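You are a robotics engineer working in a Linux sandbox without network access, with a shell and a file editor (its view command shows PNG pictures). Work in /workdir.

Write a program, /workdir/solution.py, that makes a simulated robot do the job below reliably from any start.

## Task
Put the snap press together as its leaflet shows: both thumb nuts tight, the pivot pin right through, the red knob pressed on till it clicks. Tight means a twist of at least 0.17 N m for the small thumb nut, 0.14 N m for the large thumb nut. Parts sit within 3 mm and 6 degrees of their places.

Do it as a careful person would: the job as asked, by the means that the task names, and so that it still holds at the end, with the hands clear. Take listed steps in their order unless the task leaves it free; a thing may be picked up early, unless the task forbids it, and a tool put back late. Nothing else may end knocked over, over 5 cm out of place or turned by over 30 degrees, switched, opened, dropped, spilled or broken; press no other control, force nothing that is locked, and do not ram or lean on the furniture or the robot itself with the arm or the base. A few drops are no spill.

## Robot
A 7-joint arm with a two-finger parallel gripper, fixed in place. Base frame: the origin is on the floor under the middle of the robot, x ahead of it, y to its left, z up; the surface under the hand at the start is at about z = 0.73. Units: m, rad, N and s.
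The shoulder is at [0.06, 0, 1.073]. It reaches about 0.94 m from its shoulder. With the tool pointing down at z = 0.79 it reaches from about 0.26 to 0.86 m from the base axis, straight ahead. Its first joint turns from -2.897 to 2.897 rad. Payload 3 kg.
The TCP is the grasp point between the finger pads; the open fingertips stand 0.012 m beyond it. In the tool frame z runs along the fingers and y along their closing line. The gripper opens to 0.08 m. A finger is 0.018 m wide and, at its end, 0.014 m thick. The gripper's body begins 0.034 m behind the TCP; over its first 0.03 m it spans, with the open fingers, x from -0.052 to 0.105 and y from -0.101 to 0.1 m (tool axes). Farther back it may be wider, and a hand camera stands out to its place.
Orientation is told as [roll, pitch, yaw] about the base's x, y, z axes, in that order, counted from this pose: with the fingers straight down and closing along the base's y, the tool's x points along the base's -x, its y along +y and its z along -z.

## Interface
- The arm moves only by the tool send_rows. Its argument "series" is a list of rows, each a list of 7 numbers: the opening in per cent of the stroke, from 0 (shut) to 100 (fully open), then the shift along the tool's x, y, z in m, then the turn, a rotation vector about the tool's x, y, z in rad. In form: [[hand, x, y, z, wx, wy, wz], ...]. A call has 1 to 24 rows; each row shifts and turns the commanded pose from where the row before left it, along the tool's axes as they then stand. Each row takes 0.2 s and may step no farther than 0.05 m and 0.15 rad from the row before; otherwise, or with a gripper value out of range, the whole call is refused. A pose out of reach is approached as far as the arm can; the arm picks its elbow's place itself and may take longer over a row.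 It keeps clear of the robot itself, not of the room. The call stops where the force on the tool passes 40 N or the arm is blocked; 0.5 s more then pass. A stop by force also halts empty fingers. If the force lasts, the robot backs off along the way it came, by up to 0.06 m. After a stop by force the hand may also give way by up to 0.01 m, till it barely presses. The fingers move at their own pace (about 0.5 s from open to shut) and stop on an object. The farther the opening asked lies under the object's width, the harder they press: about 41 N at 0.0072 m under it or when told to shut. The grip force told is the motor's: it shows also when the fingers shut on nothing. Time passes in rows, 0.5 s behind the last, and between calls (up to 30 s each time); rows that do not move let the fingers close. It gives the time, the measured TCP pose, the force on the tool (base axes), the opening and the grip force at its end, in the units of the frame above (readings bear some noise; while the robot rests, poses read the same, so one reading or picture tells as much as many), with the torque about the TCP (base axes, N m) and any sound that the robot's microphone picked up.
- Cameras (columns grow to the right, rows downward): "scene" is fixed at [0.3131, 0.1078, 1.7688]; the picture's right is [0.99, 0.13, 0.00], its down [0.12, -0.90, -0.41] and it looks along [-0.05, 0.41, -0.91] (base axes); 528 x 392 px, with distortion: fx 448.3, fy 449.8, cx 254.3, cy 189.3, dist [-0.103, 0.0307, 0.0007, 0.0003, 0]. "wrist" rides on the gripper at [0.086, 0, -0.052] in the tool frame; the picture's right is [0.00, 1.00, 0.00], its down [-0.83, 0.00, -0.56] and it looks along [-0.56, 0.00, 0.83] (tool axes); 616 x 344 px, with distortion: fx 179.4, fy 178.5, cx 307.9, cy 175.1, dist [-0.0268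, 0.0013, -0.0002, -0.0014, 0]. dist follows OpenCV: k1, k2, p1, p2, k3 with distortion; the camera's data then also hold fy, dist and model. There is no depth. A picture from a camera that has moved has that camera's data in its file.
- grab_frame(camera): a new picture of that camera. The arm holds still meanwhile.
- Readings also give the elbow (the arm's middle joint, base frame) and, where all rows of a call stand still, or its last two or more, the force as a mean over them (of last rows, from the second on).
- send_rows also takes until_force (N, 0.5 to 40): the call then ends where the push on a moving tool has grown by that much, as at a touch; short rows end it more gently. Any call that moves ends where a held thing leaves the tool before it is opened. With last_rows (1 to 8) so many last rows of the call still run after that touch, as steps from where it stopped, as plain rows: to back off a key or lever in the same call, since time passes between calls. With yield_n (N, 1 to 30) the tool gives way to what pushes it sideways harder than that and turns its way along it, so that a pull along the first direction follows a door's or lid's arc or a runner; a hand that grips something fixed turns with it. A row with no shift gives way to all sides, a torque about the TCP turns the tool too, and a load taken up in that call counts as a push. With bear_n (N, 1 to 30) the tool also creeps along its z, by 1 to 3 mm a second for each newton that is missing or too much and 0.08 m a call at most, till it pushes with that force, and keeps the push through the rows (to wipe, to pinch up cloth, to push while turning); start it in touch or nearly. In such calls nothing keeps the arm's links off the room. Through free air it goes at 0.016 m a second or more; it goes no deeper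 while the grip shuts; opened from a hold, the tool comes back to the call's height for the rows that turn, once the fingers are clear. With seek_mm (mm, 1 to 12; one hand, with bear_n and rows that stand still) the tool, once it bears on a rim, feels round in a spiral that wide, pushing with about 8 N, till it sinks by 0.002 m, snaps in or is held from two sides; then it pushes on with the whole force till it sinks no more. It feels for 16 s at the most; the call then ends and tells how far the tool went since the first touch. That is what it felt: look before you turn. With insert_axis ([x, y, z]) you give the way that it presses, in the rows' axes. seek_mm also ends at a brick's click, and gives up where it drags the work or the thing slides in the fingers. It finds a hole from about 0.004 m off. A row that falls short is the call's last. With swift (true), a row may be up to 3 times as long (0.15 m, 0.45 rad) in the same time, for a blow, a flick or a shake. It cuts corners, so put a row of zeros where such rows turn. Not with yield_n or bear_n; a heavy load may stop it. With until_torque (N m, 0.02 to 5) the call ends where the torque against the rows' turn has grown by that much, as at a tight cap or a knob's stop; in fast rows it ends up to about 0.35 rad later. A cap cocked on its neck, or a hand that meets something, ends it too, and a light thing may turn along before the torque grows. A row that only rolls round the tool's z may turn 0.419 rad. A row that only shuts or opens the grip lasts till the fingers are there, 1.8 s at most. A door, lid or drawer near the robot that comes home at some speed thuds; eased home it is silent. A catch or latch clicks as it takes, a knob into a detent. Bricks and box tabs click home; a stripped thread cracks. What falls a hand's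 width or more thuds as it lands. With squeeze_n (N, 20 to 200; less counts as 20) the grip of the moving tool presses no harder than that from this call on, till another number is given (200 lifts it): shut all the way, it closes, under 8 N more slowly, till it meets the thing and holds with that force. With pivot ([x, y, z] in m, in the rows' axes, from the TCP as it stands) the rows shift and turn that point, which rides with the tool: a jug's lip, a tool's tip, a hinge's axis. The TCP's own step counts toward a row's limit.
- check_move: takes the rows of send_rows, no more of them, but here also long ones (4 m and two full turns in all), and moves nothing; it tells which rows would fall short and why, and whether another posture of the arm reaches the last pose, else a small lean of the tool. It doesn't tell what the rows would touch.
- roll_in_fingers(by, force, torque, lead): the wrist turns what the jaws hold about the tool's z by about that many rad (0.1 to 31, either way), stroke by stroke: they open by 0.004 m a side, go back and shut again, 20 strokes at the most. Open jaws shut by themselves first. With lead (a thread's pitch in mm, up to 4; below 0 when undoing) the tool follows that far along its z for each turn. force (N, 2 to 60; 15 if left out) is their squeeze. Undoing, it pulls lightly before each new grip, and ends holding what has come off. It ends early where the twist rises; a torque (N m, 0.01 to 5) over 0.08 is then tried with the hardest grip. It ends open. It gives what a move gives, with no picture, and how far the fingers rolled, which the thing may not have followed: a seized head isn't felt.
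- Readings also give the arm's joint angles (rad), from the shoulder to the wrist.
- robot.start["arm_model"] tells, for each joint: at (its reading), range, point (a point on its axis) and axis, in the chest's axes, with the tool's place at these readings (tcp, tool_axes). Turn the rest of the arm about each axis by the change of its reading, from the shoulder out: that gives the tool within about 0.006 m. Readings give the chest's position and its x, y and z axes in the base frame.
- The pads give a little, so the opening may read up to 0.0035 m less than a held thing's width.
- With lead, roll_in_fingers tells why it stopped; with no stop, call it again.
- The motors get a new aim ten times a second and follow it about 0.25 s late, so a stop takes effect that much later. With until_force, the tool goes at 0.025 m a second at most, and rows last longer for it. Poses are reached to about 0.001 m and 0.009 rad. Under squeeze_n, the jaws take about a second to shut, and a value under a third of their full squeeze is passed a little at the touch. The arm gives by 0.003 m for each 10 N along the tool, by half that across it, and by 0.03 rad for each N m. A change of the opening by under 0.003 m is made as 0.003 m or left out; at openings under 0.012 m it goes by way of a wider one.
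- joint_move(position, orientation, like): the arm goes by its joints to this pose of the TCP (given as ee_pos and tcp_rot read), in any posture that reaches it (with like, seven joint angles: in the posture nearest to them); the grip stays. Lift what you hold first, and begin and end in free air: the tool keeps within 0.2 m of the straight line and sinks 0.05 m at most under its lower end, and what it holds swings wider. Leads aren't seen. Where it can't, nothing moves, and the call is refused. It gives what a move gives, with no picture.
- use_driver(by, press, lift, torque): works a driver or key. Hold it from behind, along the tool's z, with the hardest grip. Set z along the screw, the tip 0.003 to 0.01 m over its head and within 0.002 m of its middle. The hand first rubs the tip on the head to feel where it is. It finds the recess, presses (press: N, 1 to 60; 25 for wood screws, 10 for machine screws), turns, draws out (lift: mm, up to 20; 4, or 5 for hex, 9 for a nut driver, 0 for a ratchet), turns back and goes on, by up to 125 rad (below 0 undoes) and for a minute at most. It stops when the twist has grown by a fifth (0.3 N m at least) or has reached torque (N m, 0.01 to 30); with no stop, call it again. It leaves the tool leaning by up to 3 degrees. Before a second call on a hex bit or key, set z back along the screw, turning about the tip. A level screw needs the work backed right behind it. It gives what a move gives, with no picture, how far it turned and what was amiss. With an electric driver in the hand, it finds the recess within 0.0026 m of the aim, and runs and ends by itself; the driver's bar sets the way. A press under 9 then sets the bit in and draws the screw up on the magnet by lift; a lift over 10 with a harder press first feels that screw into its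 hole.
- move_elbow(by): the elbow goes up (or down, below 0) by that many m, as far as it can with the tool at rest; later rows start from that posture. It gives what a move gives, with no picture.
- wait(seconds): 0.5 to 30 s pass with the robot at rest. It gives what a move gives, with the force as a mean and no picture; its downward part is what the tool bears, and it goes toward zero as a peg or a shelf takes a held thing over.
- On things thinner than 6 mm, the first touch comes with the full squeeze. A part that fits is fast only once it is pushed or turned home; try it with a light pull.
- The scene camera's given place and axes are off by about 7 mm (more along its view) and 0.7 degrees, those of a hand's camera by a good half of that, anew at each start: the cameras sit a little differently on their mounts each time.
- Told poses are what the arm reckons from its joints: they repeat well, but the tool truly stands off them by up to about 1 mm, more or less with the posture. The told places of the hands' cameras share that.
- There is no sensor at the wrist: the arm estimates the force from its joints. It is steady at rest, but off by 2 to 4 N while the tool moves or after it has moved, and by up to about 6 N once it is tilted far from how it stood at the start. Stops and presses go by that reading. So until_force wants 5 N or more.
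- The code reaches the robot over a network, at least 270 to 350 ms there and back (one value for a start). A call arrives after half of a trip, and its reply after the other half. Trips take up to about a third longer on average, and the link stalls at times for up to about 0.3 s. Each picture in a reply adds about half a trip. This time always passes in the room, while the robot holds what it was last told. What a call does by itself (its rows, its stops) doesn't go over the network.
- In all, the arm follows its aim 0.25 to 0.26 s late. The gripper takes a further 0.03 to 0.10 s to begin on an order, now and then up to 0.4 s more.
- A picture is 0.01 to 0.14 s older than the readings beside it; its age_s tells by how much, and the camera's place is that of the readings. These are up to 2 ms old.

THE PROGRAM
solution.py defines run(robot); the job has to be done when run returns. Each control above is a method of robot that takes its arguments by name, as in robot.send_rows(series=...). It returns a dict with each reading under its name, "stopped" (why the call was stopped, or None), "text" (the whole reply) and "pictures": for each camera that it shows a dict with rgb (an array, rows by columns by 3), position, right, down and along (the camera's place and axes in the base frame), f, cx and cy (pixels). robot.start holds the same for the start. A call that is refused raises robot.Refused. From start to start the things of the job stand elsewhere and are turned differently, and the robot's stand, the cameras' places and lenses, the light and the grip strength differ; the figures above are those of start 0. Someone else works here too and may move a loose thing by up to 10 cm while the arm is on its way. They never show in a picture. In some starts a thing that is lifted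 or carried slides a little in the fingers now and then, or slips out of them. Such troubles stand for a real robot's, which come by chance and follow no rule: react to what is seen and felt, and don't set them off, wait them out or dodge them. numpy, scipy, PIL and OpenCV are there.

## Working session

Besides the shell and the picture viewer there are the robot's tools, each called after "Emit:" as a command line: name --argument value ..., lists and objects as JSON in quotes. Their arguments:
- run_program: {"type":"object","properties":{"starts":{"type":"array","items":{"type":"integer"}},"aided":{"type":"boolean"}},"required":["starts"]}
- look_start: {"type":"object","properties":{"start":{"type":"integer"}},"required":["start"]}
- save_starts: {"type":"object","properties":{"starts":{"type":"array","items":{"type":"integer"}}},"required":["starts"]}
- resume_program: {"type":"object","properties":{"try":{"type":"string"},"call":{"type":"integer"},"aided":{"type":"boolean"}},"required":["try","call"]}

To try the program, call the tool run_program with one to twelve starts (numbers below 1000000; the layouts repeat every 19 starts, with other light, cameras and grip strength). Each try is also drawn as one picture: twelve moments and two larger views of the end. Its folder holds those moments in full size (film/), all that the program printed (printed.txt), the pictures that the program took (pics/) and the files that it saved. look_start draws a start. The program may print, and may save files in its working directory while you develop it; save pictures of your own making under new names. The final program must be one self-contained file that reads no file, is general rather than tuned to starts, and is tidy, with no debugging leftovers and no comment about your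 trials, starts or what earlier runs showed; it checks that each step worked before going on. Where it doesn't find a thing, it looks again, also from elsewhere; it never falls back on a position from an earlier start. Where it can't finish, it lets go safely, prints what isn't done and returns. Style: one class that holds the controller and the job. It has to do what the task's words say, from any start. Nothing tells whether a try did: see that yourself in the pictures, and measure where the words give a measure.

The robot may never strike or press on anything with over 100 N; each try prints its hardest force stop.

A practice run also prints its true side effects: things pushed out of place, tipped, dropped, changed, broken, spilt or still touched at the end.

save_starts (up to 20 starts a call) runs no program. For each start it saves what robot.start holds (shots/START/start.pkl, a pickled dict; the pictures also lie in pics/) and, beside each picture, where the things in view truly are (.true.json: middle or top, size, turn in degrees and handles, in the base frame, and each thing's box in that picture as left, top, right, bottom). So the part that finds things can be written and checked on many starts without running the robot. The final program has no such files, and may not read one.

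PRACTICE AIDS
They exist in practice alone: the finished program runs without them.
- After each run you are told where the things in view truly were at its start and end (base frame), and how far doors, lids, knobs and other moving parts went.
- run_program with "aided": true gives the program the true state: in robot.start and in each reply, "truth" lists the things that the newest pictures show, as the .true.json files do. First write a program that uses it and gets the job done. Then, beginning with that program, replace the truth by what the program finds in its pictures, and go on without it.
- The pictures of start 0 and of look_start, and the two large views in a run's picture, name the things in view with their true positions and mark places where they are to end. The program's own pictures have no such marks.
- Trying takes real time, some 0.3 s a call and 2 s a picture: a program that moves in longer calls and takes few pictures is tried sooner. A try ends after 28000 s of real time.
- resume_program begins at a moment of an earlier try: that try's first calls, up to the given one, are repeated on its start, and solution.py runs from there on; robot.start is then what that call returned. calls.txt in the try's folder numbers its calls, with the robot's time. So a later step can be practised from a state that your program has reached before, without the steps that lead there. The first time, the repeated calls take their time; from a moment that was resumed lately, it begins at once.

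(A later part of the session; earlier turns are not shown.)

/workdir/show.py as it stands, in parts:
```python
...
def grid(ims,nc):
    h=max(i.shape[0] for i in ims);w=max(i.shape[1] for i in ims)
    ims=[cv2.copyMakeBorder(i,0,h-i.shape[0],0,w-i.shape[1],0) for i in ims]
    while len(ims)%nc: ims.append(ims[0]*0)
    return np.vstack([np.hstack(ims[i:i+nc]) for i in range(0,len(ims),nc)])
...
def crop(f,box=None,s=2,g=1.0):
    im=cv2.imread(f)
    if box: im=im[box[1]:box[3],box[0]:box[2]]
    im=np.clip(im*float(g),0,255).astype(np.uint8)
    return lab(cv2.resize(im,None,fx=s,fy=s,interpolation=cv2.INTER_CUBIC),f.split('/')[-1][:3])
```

```bash
cd /workdir && ls -la . src runs | head -80 && cat src/a_geo.py src/b_parts.py
```

```text
.:
total 128
drwxr-xr-x  9 agent agent  4096 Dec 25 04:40 .
drwxr-xr-x 22 root  root   4096 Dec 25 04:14 ..
drwxr-xr-x  2 agent agent  4096 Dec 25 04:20 __pycache__
-rw-r--r--  1 agent agent  1349 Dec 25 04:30 b.pkl
-rw-r--r--  1 agent agent  1356 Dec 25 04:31 b2.pkl
-rw-r--r--  1 agent agent  3200 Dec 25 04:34 bases.pkl
-rw-r--r--  1 agent agent   617 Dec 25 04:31 d2.py
-rw-r--r--  1 agent agent  3415 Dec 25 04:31 d3.py
-rw-r--r--  1 agent agent  2121 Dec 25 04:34 d4.py
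-rw-r--r--  1 agent agent  1180 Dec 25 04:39 d5.py
-rw-r--r--  1 agent agent  4290 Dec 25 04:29 dims.py
-rw-r--r--  1 agent agent  5577 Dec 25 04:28 eng.py
-rw-r--r--  1 agent agent  1593 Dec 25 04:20 ex.py
-rw-r--r--  1 agent agent  1037 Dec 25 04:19 geo.py
-rw-r--r--  1 agent agent   655 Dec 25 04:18 mont.py
drwxr-xr-x  2 agent agent  4096 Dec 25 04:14 pics
-rw-r--r--  1 agent agent  1006 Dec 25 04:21 rect.py
drwxr-xr-x 17 agent agent  4096 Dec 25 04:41 runs
drwxr-xr-x 21 agent agent  4096 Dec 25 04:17 shots
-rw-r--r--  1 agent agent   672 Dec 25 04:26 show.py
-rw-r--r--  1 agent agent 15917 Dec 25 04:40 solution.py
drwxr-xr-x  2 agent agent  4096 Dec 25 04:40 src
-rw-r--r--  1 agent agent  2092 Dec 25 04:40 stage1.py
drwxr-xr-x  3 agent agent  4096 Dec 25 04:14 start0
-rw-r--r--  1 agent agent   817 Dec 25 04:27 top.py
-rw-r--r--  1 agent agent   217 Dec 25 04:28 tri.py
drwxr-xr-x  2 agent agent  4096 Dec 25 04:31 v

runs:
total 68
drwxr-xr-x 17 agent agent 4096 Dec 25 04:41 .
drwxr-xr-x  9 agent agent 4096 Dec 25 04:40 ..
drwxr-xr-x  3 agent agent 4096 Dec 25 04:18 002_start1
drwxr-xr-x  4 agent agent 4096 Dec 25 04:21 003_start9
drwxr-xr-x  4 agent agent 4096 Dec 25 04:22 004_start9
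drwxr-xr-x  4 agent agent 4096 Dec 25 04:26 005_start9
drwxr-xr-x  4 agent agent 4096 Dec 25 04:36 006_start9
drwxr-xr-x  4 agent agent 4096 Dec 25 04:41 007_start0
drwxr-xr-x  4 agent agent 4096 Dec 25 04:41 007_start1
drwxr-xr-x  4 agent agent 4096 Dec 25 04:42 007_start2
drwxr-xr-x  4 agent agent 4096 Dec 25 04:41 007_start3
drwxr-xr-x  4 agent agent 4096 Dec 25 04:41 007_start4
drwxr-xr-x  4 agent agent 4096 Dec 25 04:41 007_start5
drwxr-xr-x  4 agent agent 4096 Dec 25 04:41 007_start6
drwxr-xr-x  4 agent agent 4096 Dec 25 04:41 007_start7
drwxr-xr-x  4 agent agent 4096 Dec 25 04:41 007_start8
drwxr-xr-x  4 agent agent 4096 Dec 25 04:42 007_start9

src:
total 28
drwxr-xr-x 2 agent agent 4096 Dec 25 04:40 .
drwxr-xr-x 9 agent agent 4096 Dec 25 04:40 ..
-rw-r--r-- 1 agent agent 5884 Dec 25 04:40 a_geo.py
-rw-r--r-- 1 agent agent  760 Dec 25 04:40 b_parts.py
-rw-r--r-- 1 agent agent 7181 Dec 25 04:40 c_see.py
"""Puts the snap press together as its leaflet shows.

Lengths are in m, except in the drawings of the parts, which are in mm. A pose is a 4 x 4 matrix.
The press frame has its origin on the bench under the ring seat, x along the lever, y toward the
hem guide and z up.
"""
from types import SimpleNamespace

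import cv2
import numpy as np
from scipy.spatial import ConvexHull
from scipy.spatial.transform import Rotation

MM = 1e-3
UP = np.array([0.0, 0.0, 1.0])
FINGERS_DOWN = np.diag([-1.0, 1.0, -1.0])


# ---------------------------------------------------------------- poses

def pose(place=(0, 0, 0), turn=(0, 0, 0)):
    """A pose from a place and a rotation vector or matrix."""
    out = np.eye(4)
    out[:3, :3] = turn if np.ndim(turn) == 2 else Rotation.from_rotvec(turn).as_matrix()
    out[:3, 3] = place
    return out


def flat(x, y, z, yaw=0.0):
    return pose((x, y, z), (0, 0, yaw))


def invert(frame):
    return pose(-frame[:3, :3].T @ frame[:3, 3], frame[:3, :3].T)


def apply(frame, points):
    return np.asarray(points) @ frame[:3, :3].T + frame[:3, 3]


def shifted(frame, by):
    return pose(frame[:3, 3] + by, frame[:3, :3])


def turn_of(frame):
    return Rotation.from_matrix(frame[:3, :3]).as_rotvec()


def length(vector):
    return np.linalg.norm(vector, axis=-1)


def unit(vector):
    return vector / (length(vector)[..., None] + 1e-12)


def tool_angles(tool):
    """The tool's lean (a level rotation vector) and its heading, within the wrist's range."""
    axis = np.cross(tool[:3, 2], UP)
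    lean = unit(axis) * np.arctan2(length(axis), -tool[2, 2])
    level = pose(turn=-lean)[:3, :3] @ tool[:3, :3] @ FINGERS_DOWN
    bearing = np.arctan2(tool[1, 3], tool[0, 3])
    heading = np.arctan2(level[1, 0], level[0, 0])
    return lean, bearing + (heading - bearing + 0.75 * np.pi) % (2 * np.pi) - 0.75 * np.pi


def tool_pose(place, heading, lean=(0, 0, 0)):
    return pose(place, lean) @ flat(0, 0, 0, heading) @ pose(turn=FINGERS_DOWN)


# ---------------------------------------------------------------- shapes, drawn in mm

def box(xs, ys, zs):
    return np.array([(x, y, z) for x in xs for y in ys for z in zs], float)


def rounded_box(xs, ys, zs, radius):
    corners = box(xs, ys, zs)
    outward = np.sign(corners - corners.mean(0))
    bulges = unit(box((0, 1), (0, 1), (0, 1))[1:])
    return np.vstack([corners + outward * radius * (bulge - 1) for bulge in bulges])


def circle(radius, z, at=(0, 0), corners=24):
    angles = np.arange(corners) * 2 * np.pi / corners
    return np.c_[at[0] + radius * np.cos(angles), at[1] + radius * np.sin(angles), np.full(corners, z)]


def lathe(*profile, at=(0, 0)):
    """A round solid from (radius, z) pairs."""
    return np.vstack([circle(radius, z, at) for radius, z in profile])


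def rectangle(xs, ys, z):
    return box(xs, ys, [z])[[0, 1, 3, 2]]


def along_y(points):
    return points[:, [0, 2, 1]]


def make_shape(solids, rims=()):
    """Convex solids and the rims (loop, normal) of holes and marks on their faces.

    The shape holds the solids' planes and corners, samples of all edges, and a skin of points.
    """
    planes, corners, edges, skin = [], [], [], []
    for owner, points in enumerate(solids):
        hull = ConvexHull(points)
        normals = hull.equations[:, :3]
        planes.append(np.unique(hull.equations.round(5), axis=0) * [1, 1, 1, MM])
        corners.append(points[hull.vertices] * MM)
        for i, triangle in enumerate(hull.simplices):
            a, b, c = points[triangle]
            steps = np.linspace(0, 1, 2 + int(length(points[triangle] - [b, c, a]).max() / 4))
            skin += [a + u * (b - a) + v * (c - a) for u in steps for v in steps if u + v < 1.001]
            for opposite, j in enumerate(hull.neighbors[i]):
                bend = normals[i] @ normals[j]
                if j > i and bend < 0.99999:
                    edges.append((*points[np.delete(triangle, opposite)], normals[i], normals[j], bend < 0.6, owner))
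    for loop, normal in rims:
        edges += [(a, b, normal, normal, True, -1) for a, b in zip(loop, np.roll(loop, 1, 0))]
    samples = []
    for a, b, left, right, sharp, owner in edges:
        count = max(1, round(length(b - a) / 2))
        samples += [[*(a + share * (b - a)) * MM, *unit(b - a), *left, *right, sharp, owner, length(b - a) * MM / count]
                    for share in (np.arange(count) + 0.5) / count]
    samples = np.array(samples)
    for owner, faces in enumerate(planes):
        outside = (samples[:, :3] @ faces[:, :3].T + faces[:, 3]).max(1) > 1e-4
        samples = samples[outside | np.isin(samples[:, 13], (owner, -1))]
    skin = np.array(skin)
    skin = skin[np.unique((skin / 3).round(), axis=0, return_index=True)[1]] * MM
    every = np.vstack(corners)
    return SimpleNamespace(
        planes=planes, corners=corners, skin=skin, middle=(every.min(0) + every.max(0)) / 2,
        radius=length(np.ptp(every, axis=0)) / 2, point=samples[:, :3], tangent=samples[:, 3:6],
        left=samples[:, 6:9], right=samples[:, 9:12], sharp=samples[:, 12] > 0, span=samples[:, 14])


def hidden(shape, frame, eye, points):
    """Which of the points the shape hides from the eye."""
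    eye, points = apply(invert(frame), eye), apply(invert(frame), points)
    out = np.zeros(len(points), bool)
    for faces, corners in zip(shape.planes, shape.corners):
        middle = corners.mean(0)
        near = length(np.cross(unit(points - eye), middle - eye)) < length(corners - middle).max()
        start = faces[:, :3] @ eye + faces[:, 3] + 1e-4
        end = points[near] @ faces[:, :3].T + faces[:, 3] + 1e-4
        cut = start / np.where(start == end, 1e-12, start - end)
        enters, leaves = np.where(start > end, cut, 0).max(1), np.where(start < end, cut, 1).min(1)
        out[near] |= np.maximum(enters, 0) < np.minimum(leaves, 1)
    return out


BASE = make_shape(
    [rounded_box((-150, 50), (-50, 80), (-2, 14), 3), rounded_box((-140.3, -47.1), (-20, 20), (5, 80), 3),
     np.vstack([box((-126, -104), (-11, 11), (70, 104.7)), box((-123.2, -106.8), (-8.2, 8.2), [107.5])]),
     lathe((4, 95), (4, 123.3), (2, 125.3), at=(-115, 0)), lathe((23.7, 10), (23.7, 18.4)),
     lathe((3, 10), (3, 39.5), (1, 41.5), at=(0, 56))],
    [(circle(19.1, 18.4), UP), (along_y(rectangle((-123.8, -63.3), (38, 60.5), -20)), (0, -1, 0))])
LEAFLET = make_shape(
                     [np.vstack([box((-210, 210), (0, 193), [0]), box((-210, 210), [146], [262])])])
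FINGER = make_shape([box((-9, 9), (0, 15), (-6, 12)),
                     np.vstack([box((-9, 9), (7, 15), [-5]), box((-11, 11), (10, 27), (-25, -40))])])
```

```bash
cd /workdir && cat src/c_see.py stage1.py && cat geo.py show.py
```

```text
# ---------------------------------------------------------------- pictures

def make_view(picture):
    """A picture with its camera; blockers lists the (shape, pose) pairs that hide things in it."""
    axes = Rotation.from_matrix(np.array([picture['right'], picture['down'], picture['along']]).T)
    told = pose(picture['position'], axes.as_matrix())
    return SimpleNamespace(
        image=cv2.GaussianBlur(picture['rgb'].astype(np.float32), (0, 0), 0.6), told=told, camera=told,
        focal=np.array([picture['f'], picture['fy']]), centre=np.array([picture['cx'], picture['cy']]),
        distortion=np.array(picture['dist'], float), blockers=[])


def project(view, points, camera=None):
    local = apply(invert(view.camera if camera is None else camera), points)
    depth = np.maximum(local[..., 2], 1e-3)
    x, y = np.clip(local[..., 0] / depth, -4, 4), np.clip(local[..., 1] / depth, -4, 4)
    k1, k2, p1, p2, k3 = view.distortion
    r2 = np.minimum(x * x + y * y, 6)
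    gain = 1 + r2 * (k1 + r2 * (k2 + r2 * k3))
    return np.stack([x * gain + 2 * p1 * x * y + p2 * (r2 + 2 * x * x),
                     y * gain + 2 * p2 * x * y + p1 * (r2 + 2 * y * y)], -1) * view.focal + view.centre


def back_project(view, pixels, height):
    """Where the rays of these pixels reach the height."""
    pixels = np.asarray(pixels, float)
    plain = cv2.undistortPoints(((pixels - view.centre) / view.focal).reshape(-1, 1, 2), np.eye(3), view.distortion)
    rays = np.c_[plain[:, 0], np.ones(len(plain))] @ view.camera[:3, :3].T
    points = view.camera[:3, 3] + rays * (height - view.camera[2, 3]) / np.minimum(rays[:, 2:], -1e-3)
    return points.reshape(*pixels.shape[:-1], 3)


def in_picture(view, pixels, margin=3):
    return ((pixels > margin) & (pixels < np.array(view.image.shape[1::-1]) - 1 - margin)).all(-1)


def in_sight(view, points, blockers=()):
    seen = in_picture(view, project(view, points))
    for shape, frame in [*view.blockers, *blockers]:
        seen[seen] = ~hidden(shape, frame, view.camera[:3, 3], points[seen])
    return seen


def silhouette(view, shape, frame, corner=(0, 0), size=None):
    mask = np.zeros(view.image.shape[:2] if size is None else size, np.uint8)
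    for corners in shape.corners:
        pixels = (project(view, apply(frame, corners)) - corner) * 8
        cv2.fillConvexPoly(mask, cv2.convexHull(pixels.astype(np.int32)), 1, cv2.LINE_8, 3)
    return mask


def outline(view, shape, frame, blockers=()):
    """Samples of the edges in sight: their points (shape's frame), pixels, normals and weights."""
    eye = view.camera[:3, 3]
    toward = apply(invert(frame), eye) - shape.point
    left, right = (toward * shape.left).sum(1) > 0, (toward * shape.right).sum(1) > 0
    index = np.flatnonzero((left != right) | (shape.sharp & left))
    index = index[in_sight(view, apply(frame, shape.point[index]), [(shape, frame), *blockers])]
    points = shape.point[index]
    pixels = project(view, apply(frame, points))
    runs = project(view, apply(frame, points + shape.tangent[index] * shape.span[index, None])) - pixels
    return points, pixels, unit(runs[:, ::-1] * [-1, 1]), np.minimum(length(runs), 4)


def nearest_edges(view, pixels, normals, reach):
    """How far along each normal the picture has its likeliest edge, and how strong that is."""
    offsets = np.arange(-reach - 1, reach + 1.01, 0.5)
    across = pixels[:, None] + offsets[:, None] * normals[:, None]
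    sideways = (normals[:, ::-1] * [0.7, -0.7])[:, None]
    profile = sum(cv2.remap(view.image, (across + side * sideways).astype(np.float32), None, cv2.INTER_CUBIC,
                            borderMode=cv2.BORDER_REPLICATE) for side in (-1, 0, 1)) / 3
    slope = length(profile[:, 2:] - profile[:, :-2])
    before, here, after, offsets = slope[:, :-2], slope[:, 1:-1], slope[:, 2:], offsets[2:-2]
    peaks = here * (here > before) * (here >= after)
    best = np.arange(len(pixels)), (peaks * np.exp(-(offsets / reach) ** 2)).argmax(1)
    fine = 0.25 * (before - after)[best] / np.minimum((before - 2 * here + after)[best], -1e-6)
    return offsets[best[1]] + np.clip(fine, -0.5, 0.5), peaks[best]


def fit_edges(views, shape, place, spreads, blockers=(), reaches=(4, 3, 2, 1.5, 1.5)):
    """Fits the shape's edges to the pictures.

    place(values) gives the shape's pose and the cameras' poses; spreads tells how far each value
    is expected from zero. Returns the values and the share of the outline that lies on an edge.
    """
    spreads = np.asarray(spreads, float)
    values, support = np.zeros(len(spreads)), 0.0
    for reach in reaches:
        frame, cameras = place(values)
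        nudged = [place(values + 1e-5 * axis) for axis in np.eye(len(values))]
        found = []
        for i, view in enumerate(views):
            view.camera = cameras[i]
            points, pixels, normals, weights = outline(view, shape, frame, blockers)
            if len(points):
                slopes = [((project(view, apply(other, points), moved[i]) - pixels) * normals).sum(1) / 1e-5
                          for other, moved in nudged]
                found.append(np.column_stack([*nearest_edges(view, pixels, normals, reach), weights, *slopes]))
        if not found:
            return values, 0.0
        found = np.vstack(found)
        misses, strengths, weights, slopes = *found[:, :3].T, found[:, 3:]
        step = np.zeros(len(values))
        for _ in range(6):
            trust = weights * np.minimum(strengths / 25, 1) / (1 + ((misses - slopes @ step) * 4 / reach) ** 2)
            step = np.linalg.solve(slopes.T @ (slopes * trust[:, None]) + np.diag(spreads ** -2),
                                   slopes.T @ (trust * misses) - values / spreads ** 2)
        values = values + step
        support = np.average((abs(misses - slopes @ step) < 0.7) * np.minimum(strengths / 8, 1), weights=weights)
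    for view, camera in zip(views, place(values)[1]):
        view.camera = camera
    return values, support


def match_outline(view, evidence, shape, frames, reach):
    """The pose whose silhouette, shifted by up to reach pixels, best covers the evidence."""
    best_score, best = -np.inf, None
    for frame in frames:
        pixels = project(view, apply(frame, np.vstack(shape.corners)))
        corner = np.floor(pixels.min(0)) - 4
        size = (np.ptp(pixels, axis=0) + 10).astype(int)
        if size.max() > 600:
            continue
        inner = silhouette(view, shape, frame, corner, size[::-1])
        around = cv2.dilate(inner, np.ones((7, 7))) - inner
        window = cv2.warpAffine(evidence, np.c_[np.eye(2), reach - corner], tuple(size + 2 * reach))
        scores = (cv2.matchTemplate(window, inner.astype(np.float32), cv2.TM_CCORR)
                  - cv2.matchTemplate(np.maximum(window, 0), around.astype(np.float32), cv2.TM_CCORR))
        _, score, _, at = cv2.minMaxLoc(scores / max(inner.sum(), 1))
        if score > best_score:
            middle = apply(frame, shape.middle)
            moved = back_project(view, project(view, middle) + at - reach, middle[2])
            best_score, best = score, shifted(frame, moved - middle)
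    return best_score, best


class S1:
    def __init__(self, robot):
        self.robot=robot; self.read(robot.start); self.aim=self.tool; self.hand=100
    def read(self, reply):
        self.reply=reply
        self.tool=pose(reply['ee_pos'],Rotation.from_euler('xyz',reply['tcp_rot']).as_matrix()@FINGERS_DOWN)
    def move(self,target):
        (l0,h0),(l1,h1)=tool_angles(self.aim),tool_angles(target);p0,p1=self.aim[:3,3],target[:3,3]
        n=int(max(length(p1-p0)/0.045,(abs(h1-h0)+length(l1-l0))/0.14))+1
        P=[self.aim]+[tool_pose(p0+(p1-p0)*s,h0+(h1-h0)*s,l0+(l1-l0)*s) for s in np.arange(1,n+1)/n]
        rows=[[self.hand,*d[:3,3].tolist(),*turn_of(d).tolist()] for d in [invert(a)@b for a,b in zip(P,P[1:])]]
        for i in range(0,n,24): self.read(self.robot.send_rows(series=rows[i:i+24]))
        self.aim=target
        print(self.reply['stopped'],self.reply['joint angles'])
    def look(self):
        r=self.robot.grab_frame(camera='wrist');self.read(r) if 'ee_pos' in r else None
        v=make_view(r['pictures']['wrist']);M=invert(self.tool)@v.told
        print((M[:3,3]*1000).round(2),turn_of(M).round(4),list(r))
        return v,r
def run(robot):
    import pickle
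    s=S1(robot)
    v=make_view(robot.start['pictures']['scene'])
    im=v.image+4;blue=((np.log(im[...,2]/im[...,0])>0.25)&(np.log(im[...,1]/im[...,0])>0.12)).astype(np.uint8)
    n,l,st,c=cv2.connectedComponentsWithStats(cv2.morphologyEx(blue,cv2.MORPH_CLOSE,np.ones((3,3))));k=1+st[1:,4].argmax()
    c0=back_project(v,c[k],0.75)
    sc,T=match_outline(v,blue*np.float32(2)-1,BASE,[flat(*c0[:2],.73,a)@flat(.05,-.015,0) for a in np.radians(np.arange(0,360,4))],15)
    print(sc,T[:3,3],np.degrees(turn_of(T)))
    yaw=turn_of(T)[2]+np.pi/2;X=T[:3,0];out=[]
    for x,y,z,h,lean in ((.25,-.05,.25,0,.4),(0,-.05,.25,0,.4),(-.3,-.05,.25,0,.4),(-.02,0,.17,-1.5,0),(-.05,-.03,.17,0,0),(-.08,0,.17,1.57,0),(-.05,-.06,.17,3.0,-.3)):
        s.move(tool_pose(apply(T,(x,y,z)),yaw+h,-X*lean))
        v,r=s.look();out.append((r['pictures']['wrist'],s.tool,s.reply['width']))
    pickle.dump((T,out),open('survey.pkl','wb'))
import numpy as np, cv2, pickle, json
def load(s):
    return pickle.load(open(f'/workdir/shots/{s}/start.pkl','rb'))
def camjson(p):
    d=json.load(open(p.replace('.png','.json')))
    d={k:(np.array(v) if isinstance(v,list) else v) for k,v in d.items()}
    d['rgb']=cv2.imread(p)[:,:,::-1].copy()
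    return d
def KR(p):
    K=np.array([[p['f'],0,p['cx']],[0,p['fy'],p['cy']],[0,0,1.]])
    R=np.array([p['right'],p['down'],p['along']],float)
    return K,R
def ray(p,uv):
    K,R=KR(p)
    n=cv2.undistortPoints(np.array(uv,float).reshape(-1,1,2),K,np.array(p['dist'],float)).reshape(-1,2)
    return np.c_[n,np.ones(len(n))]@R
def back(p,uv,z):
    d=ray(p,uv); t=(z-p['position'][2])/d[:,2]
    return p['position']+d*t[:,None]
def proj(p,X):
    K,R=KR(p)
    c=(np.array(X,float).reshape(-1,3)-p['position'])@R.T
    x=c[:,0]/c[:,2];y=c[:,1]/c[:,2];r2=x*x+y*y
    k1,k2,p1,p2,k3=p['dist']
    f=1+k1*r2+k2*r2*r2+k3*r2**3
    return np.c_[p['f']*(x*f+2*p1*x*y+p2*(r2+2*x*x))+p['cx'],p['fy']*(y*f+p1*(r2+2*y*y)+2*p2*x*y)+p['cy']]
import sys,glob,cv2,numpy as np
def grid(ims,nc):
    h=max(i.shape[0] for i in ims);w=max(i.shape[1] for i in ims)
    ims=[cv2.copyMakeBorder(i,0,h-i.shape[0],0,w-i.shape[1],0) for i in ims]
    while len(ims)%nc: ims.append(ims[0]*0)
    return np.vstack([np.hstack(ims[i:i+nc]) for i in range(0,len(ims),nc)])
def lab(im,t):
    im=np.ascontiguousarray(im); cv2.putText(im,str(t),(4,16),0,0.55,(0,255,255),2); return im
def crop(f,box=None,s=2,g=1.0):
    im=cv2.imread(f)
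    if box: im=im[box[1]:box[3],box[0]:box[2]]
    im=np.clip(im*float(g),0,255).astype(np.uint8)
    return lab(cv2.resize(im,None,fx=s,fy=s,interpolation=cv2.INTER_CUBIC),f.split('/')[-1][:3])
```

```bash
cd /workdir && ls runs/005_start9/pics runs/007_start2 runs/007_start2/pics start0/pics v; cat shots/2/pics/000_scene.true.json | head -c 3500; cat runs/007_start2/printed.txt
```

```text
runs/005_start9/pics:
000_scene.json
000_scene.png
000_wrist.json
000_wrist.png
005_wrist.json
005_wrist.png
009_wrist.json
009_wrist.png
014_wrist.json
014_wrist.png
019_wrist.json
019_wrist.png
024_wrist.json
024_wrist.png
028_wrist.json
028_wrist.png
034_wrist.json
034_wrist.png
039_wrist.json
039_wrist.png
044_wrist.json
044_wrist.png
049_wrist.json
049_wrist.png
054_wrist.json
054_wrist.png
059_wrist.json
059_wrist.png
064_wrist.json
064_wrist.png
069_wrist.json
069_wrist.png
074_wrist.json
074_wrist.png
079_wrist.json
079_wrist.png
084_wrist.json
084_wrist.png
089_wrist.json
089_wrist.png
094_wrist.json
094_wrist.png
099_wrist.json
099_wrist.png
103_wrist.json
103_wrist.png
108_wrist.json
108_wrist.png
113_wrist.json
113_wrist.png
118_wrist.json
118_wrist.png
122_scene.json
122_scene.png
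124_scene.json
124_scene.png
126_scene.json
126_scene.png

runs/007_start2:
calls.txt
film
film.png
pics
printed.txt
solution.py
survey.pkl

runs/007_start2/pics:
000_scene.json
000_scene.png
000_wrist.json
000_wrist.png
002_wrist.json
002_wrist.png
005_wrist.json
005_wrist.png
007_wrist.json
007_wrist.png
010_wrist.json
010_wrist.png
012_wrist.json
012_wrist.png
015_wrist.json
015_wrist.png
017_wrist.json
017_wrist.png

start0/pics:
000_scene.json
000_scene.png
000_wrist.json
000_wrist.png

v:
a.png
b.png
c.png
l1.png
l2.png
m0.png
m18.png
m9.png
{"time_s": 0.0, "things": [{"name": "die holder", "centre": [0.568, -0.047, 0.74], "size": [0.036, 0.036, 0.019], "yaw": 59.0, "tilt": 0, "foot_top_z": [0.73, 0.749], "box": [224, 155, 237, 167]}, {"name": "lower die", "centre": [0.369, -0.13, 0.741], "size": [0.014, 0.014, 0.022], "yaw": 48.0, "tilt": 0, "foot_top_z": [0.73, 0.752], "box": [299, 169, 304, 176]}, {"name": "hem guide", "centre": [0.569, 0.317, 0.743], "size": [0.052, 0.042, 0.026], "yaw": 129.0, "tilt": 0, "foot_top_z": [0.73, 0.756], "box": [152, 255, 170, 274]}, {"name": "press head", "centre": [0.638, 0.186, 0.774], "size": [0.158, 0.036, 0.088], "yaw": -107.0, "tilt": 0, "foot_top_z": [0.73, 0.818], "box": [141, 189, 194, 236]}, {"name": "return spring", "centre": [0.484, 0.009, 0.743], "size": [0.02, 0.019, 0.026], "yaw": -43.0, "tilt": 0, "foot_top_z": [0.73, 0.756], "box": [241, 187, 248, 195]}, {"name": "press ram", "centre": [0.573, -0.186, 0.772], "size": [0.022, 0.022, 0.084], "yaw": -105.0, "tilt": 0, "foot_top_z": [0.73, 0.814], "box": [251, 110, 258, 127]}, {"name": "press lever", "centre": [0.552, -0.384, 0.745], "size": [0.17, 0.014, 0.03], "yaw": -33.0, "tilt": 0, "foot_top_z": [0.73, 0.76], "box": [279, 54, 284, 63]}, {"name": "pivot pin", "centre":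 [0.702, -0.265, 0.76], "size": [0.02, 0.062, 0.02], "yaw": -87.0, "tilt": 0, "foot_top_z": [0.75, 0.77], "box": [225, 75, 244, 87]}, {"name": "small thumb nut", "centre": [0.503, 0.076, 0.739], "size": [0.025, 0.025, 0.018], "yaw": 50.0, "tilt": 0, "foot_top_z": [0.73, 0.748], "box": [222, 202, 231, 211]}, {"name": "large thumb nut", "centre": [0.516, -0.179, 0.739], "size": [0.034, 0.034, 0.018], "yaw": -72.0, "tilt": 0, "foot_top_z": [0.73, 0.748], "box": [263, 128, 272, 140]}, {"name": "palm knob", "centre": [0.597, -0.112, 0.743], "size": [0.034, 0.034, 0.026], "yaw": 42.0, "tilt": 0, "foot_top_z": [0.73, 0.756], "box": [229, 132, 240, 144]}, {"name": "tool stand", "centre": [0.701, -0.239, 0.753], "size": [0.09, 0.06, 0.046], "yaw": -87.0, "tilt": 0, "foot_top_z": [0.73, 0.776], "box": [214, 74, 244, 107]}]}0.7016925246826516 [ 0.68187712 -0.06741682  0.73      ] [  0.   0. -88.]
None [-0.281, 0.695, -0.239, 1.271, -0.044, 1.541, -0.518]
[ 8.751e+01 -2.000e-02 -5.333e+01] [-0.4666 -0.4701  1.5203] ['stopped', 'text', 'taken', 'truth', 'pictures']
None [0.002, 0.412, -0.12, 1.698, -0.014, 1.428, -0.145]
[ 87.13   0.37 -51.89] [-0.4683 -0.4655  1.5212] ['stopped', 'text', 'taken', 'truth', 'pictures']
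None [0.295, 0.501, 0.07, 1.56, 0.089, 1.463, 0.304]
[ 87.67   0.66 -51.75] [-0.4703 -0.4654  1.519 ] ['stopped', 'text', 'taken', 'truth', 'pictures']
None [0.187, 0.449, -0.279, 1.936, 0.178, 0.778, 1.274]
[ 87.11  -1.11 -52.35] [-0.4686 -0.469   1.5187] ['stopped', 'text', 'taken', 'truth', 'pictures']
None [0.003, 0.351, -0.035, 2.068, 0.017, 0.719, -0.08]
[ 87.34   0.62 -52.07] [-0.4657 -0.468   1.5218] ['stopped', 'text', 'taken', 'truth', 'pictures']
None [-0.192, 0.436, 0.225, 1.95, -0.136, 0.77, -1.501]
[ 85.32   1.13 -52.4 ] [-0.468  -0.4678  1.5242] ['stopped', 'text', 'taken', 'truth', 'pictures']
None [-0.55, 0.258, 0.473, 2.382, -0.312, 0.239, -2.852]
[ 85.19  -0.19 -52.62] [-0.4692 -0.47    1.5225] ['stopped', 'text', 'taken', 'truth', 'pictures']
```

View /workdir/start0/pics/000_scene.png

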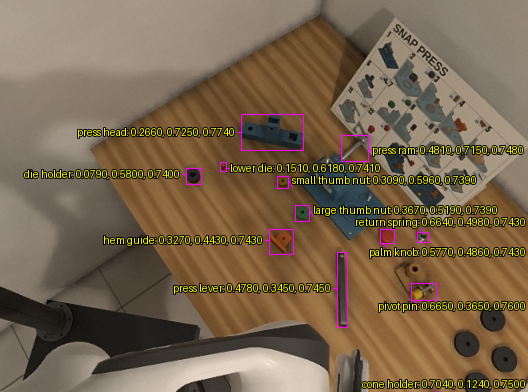

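```bash
cd /workdir && python -c "
from show import *
fs=sorted(glob.glob('runs/007_start2/pics/*wrist.png'))
cv2.imwrite('v/a.png',grid([crop(f,None,1) for f in fs],2))
fs=sorted(glob.glob('runs/005_start9/pics/*wrist.png'))[1:]
cv2.imwrite('v/b.png',grid([crop(f,None,1) for f in fs[:12]],3))
cv2.imwrite('v/c.png',grid([crop(f,None,1) for f in fs[12:]],3))
"
```

```text
(no output)
```

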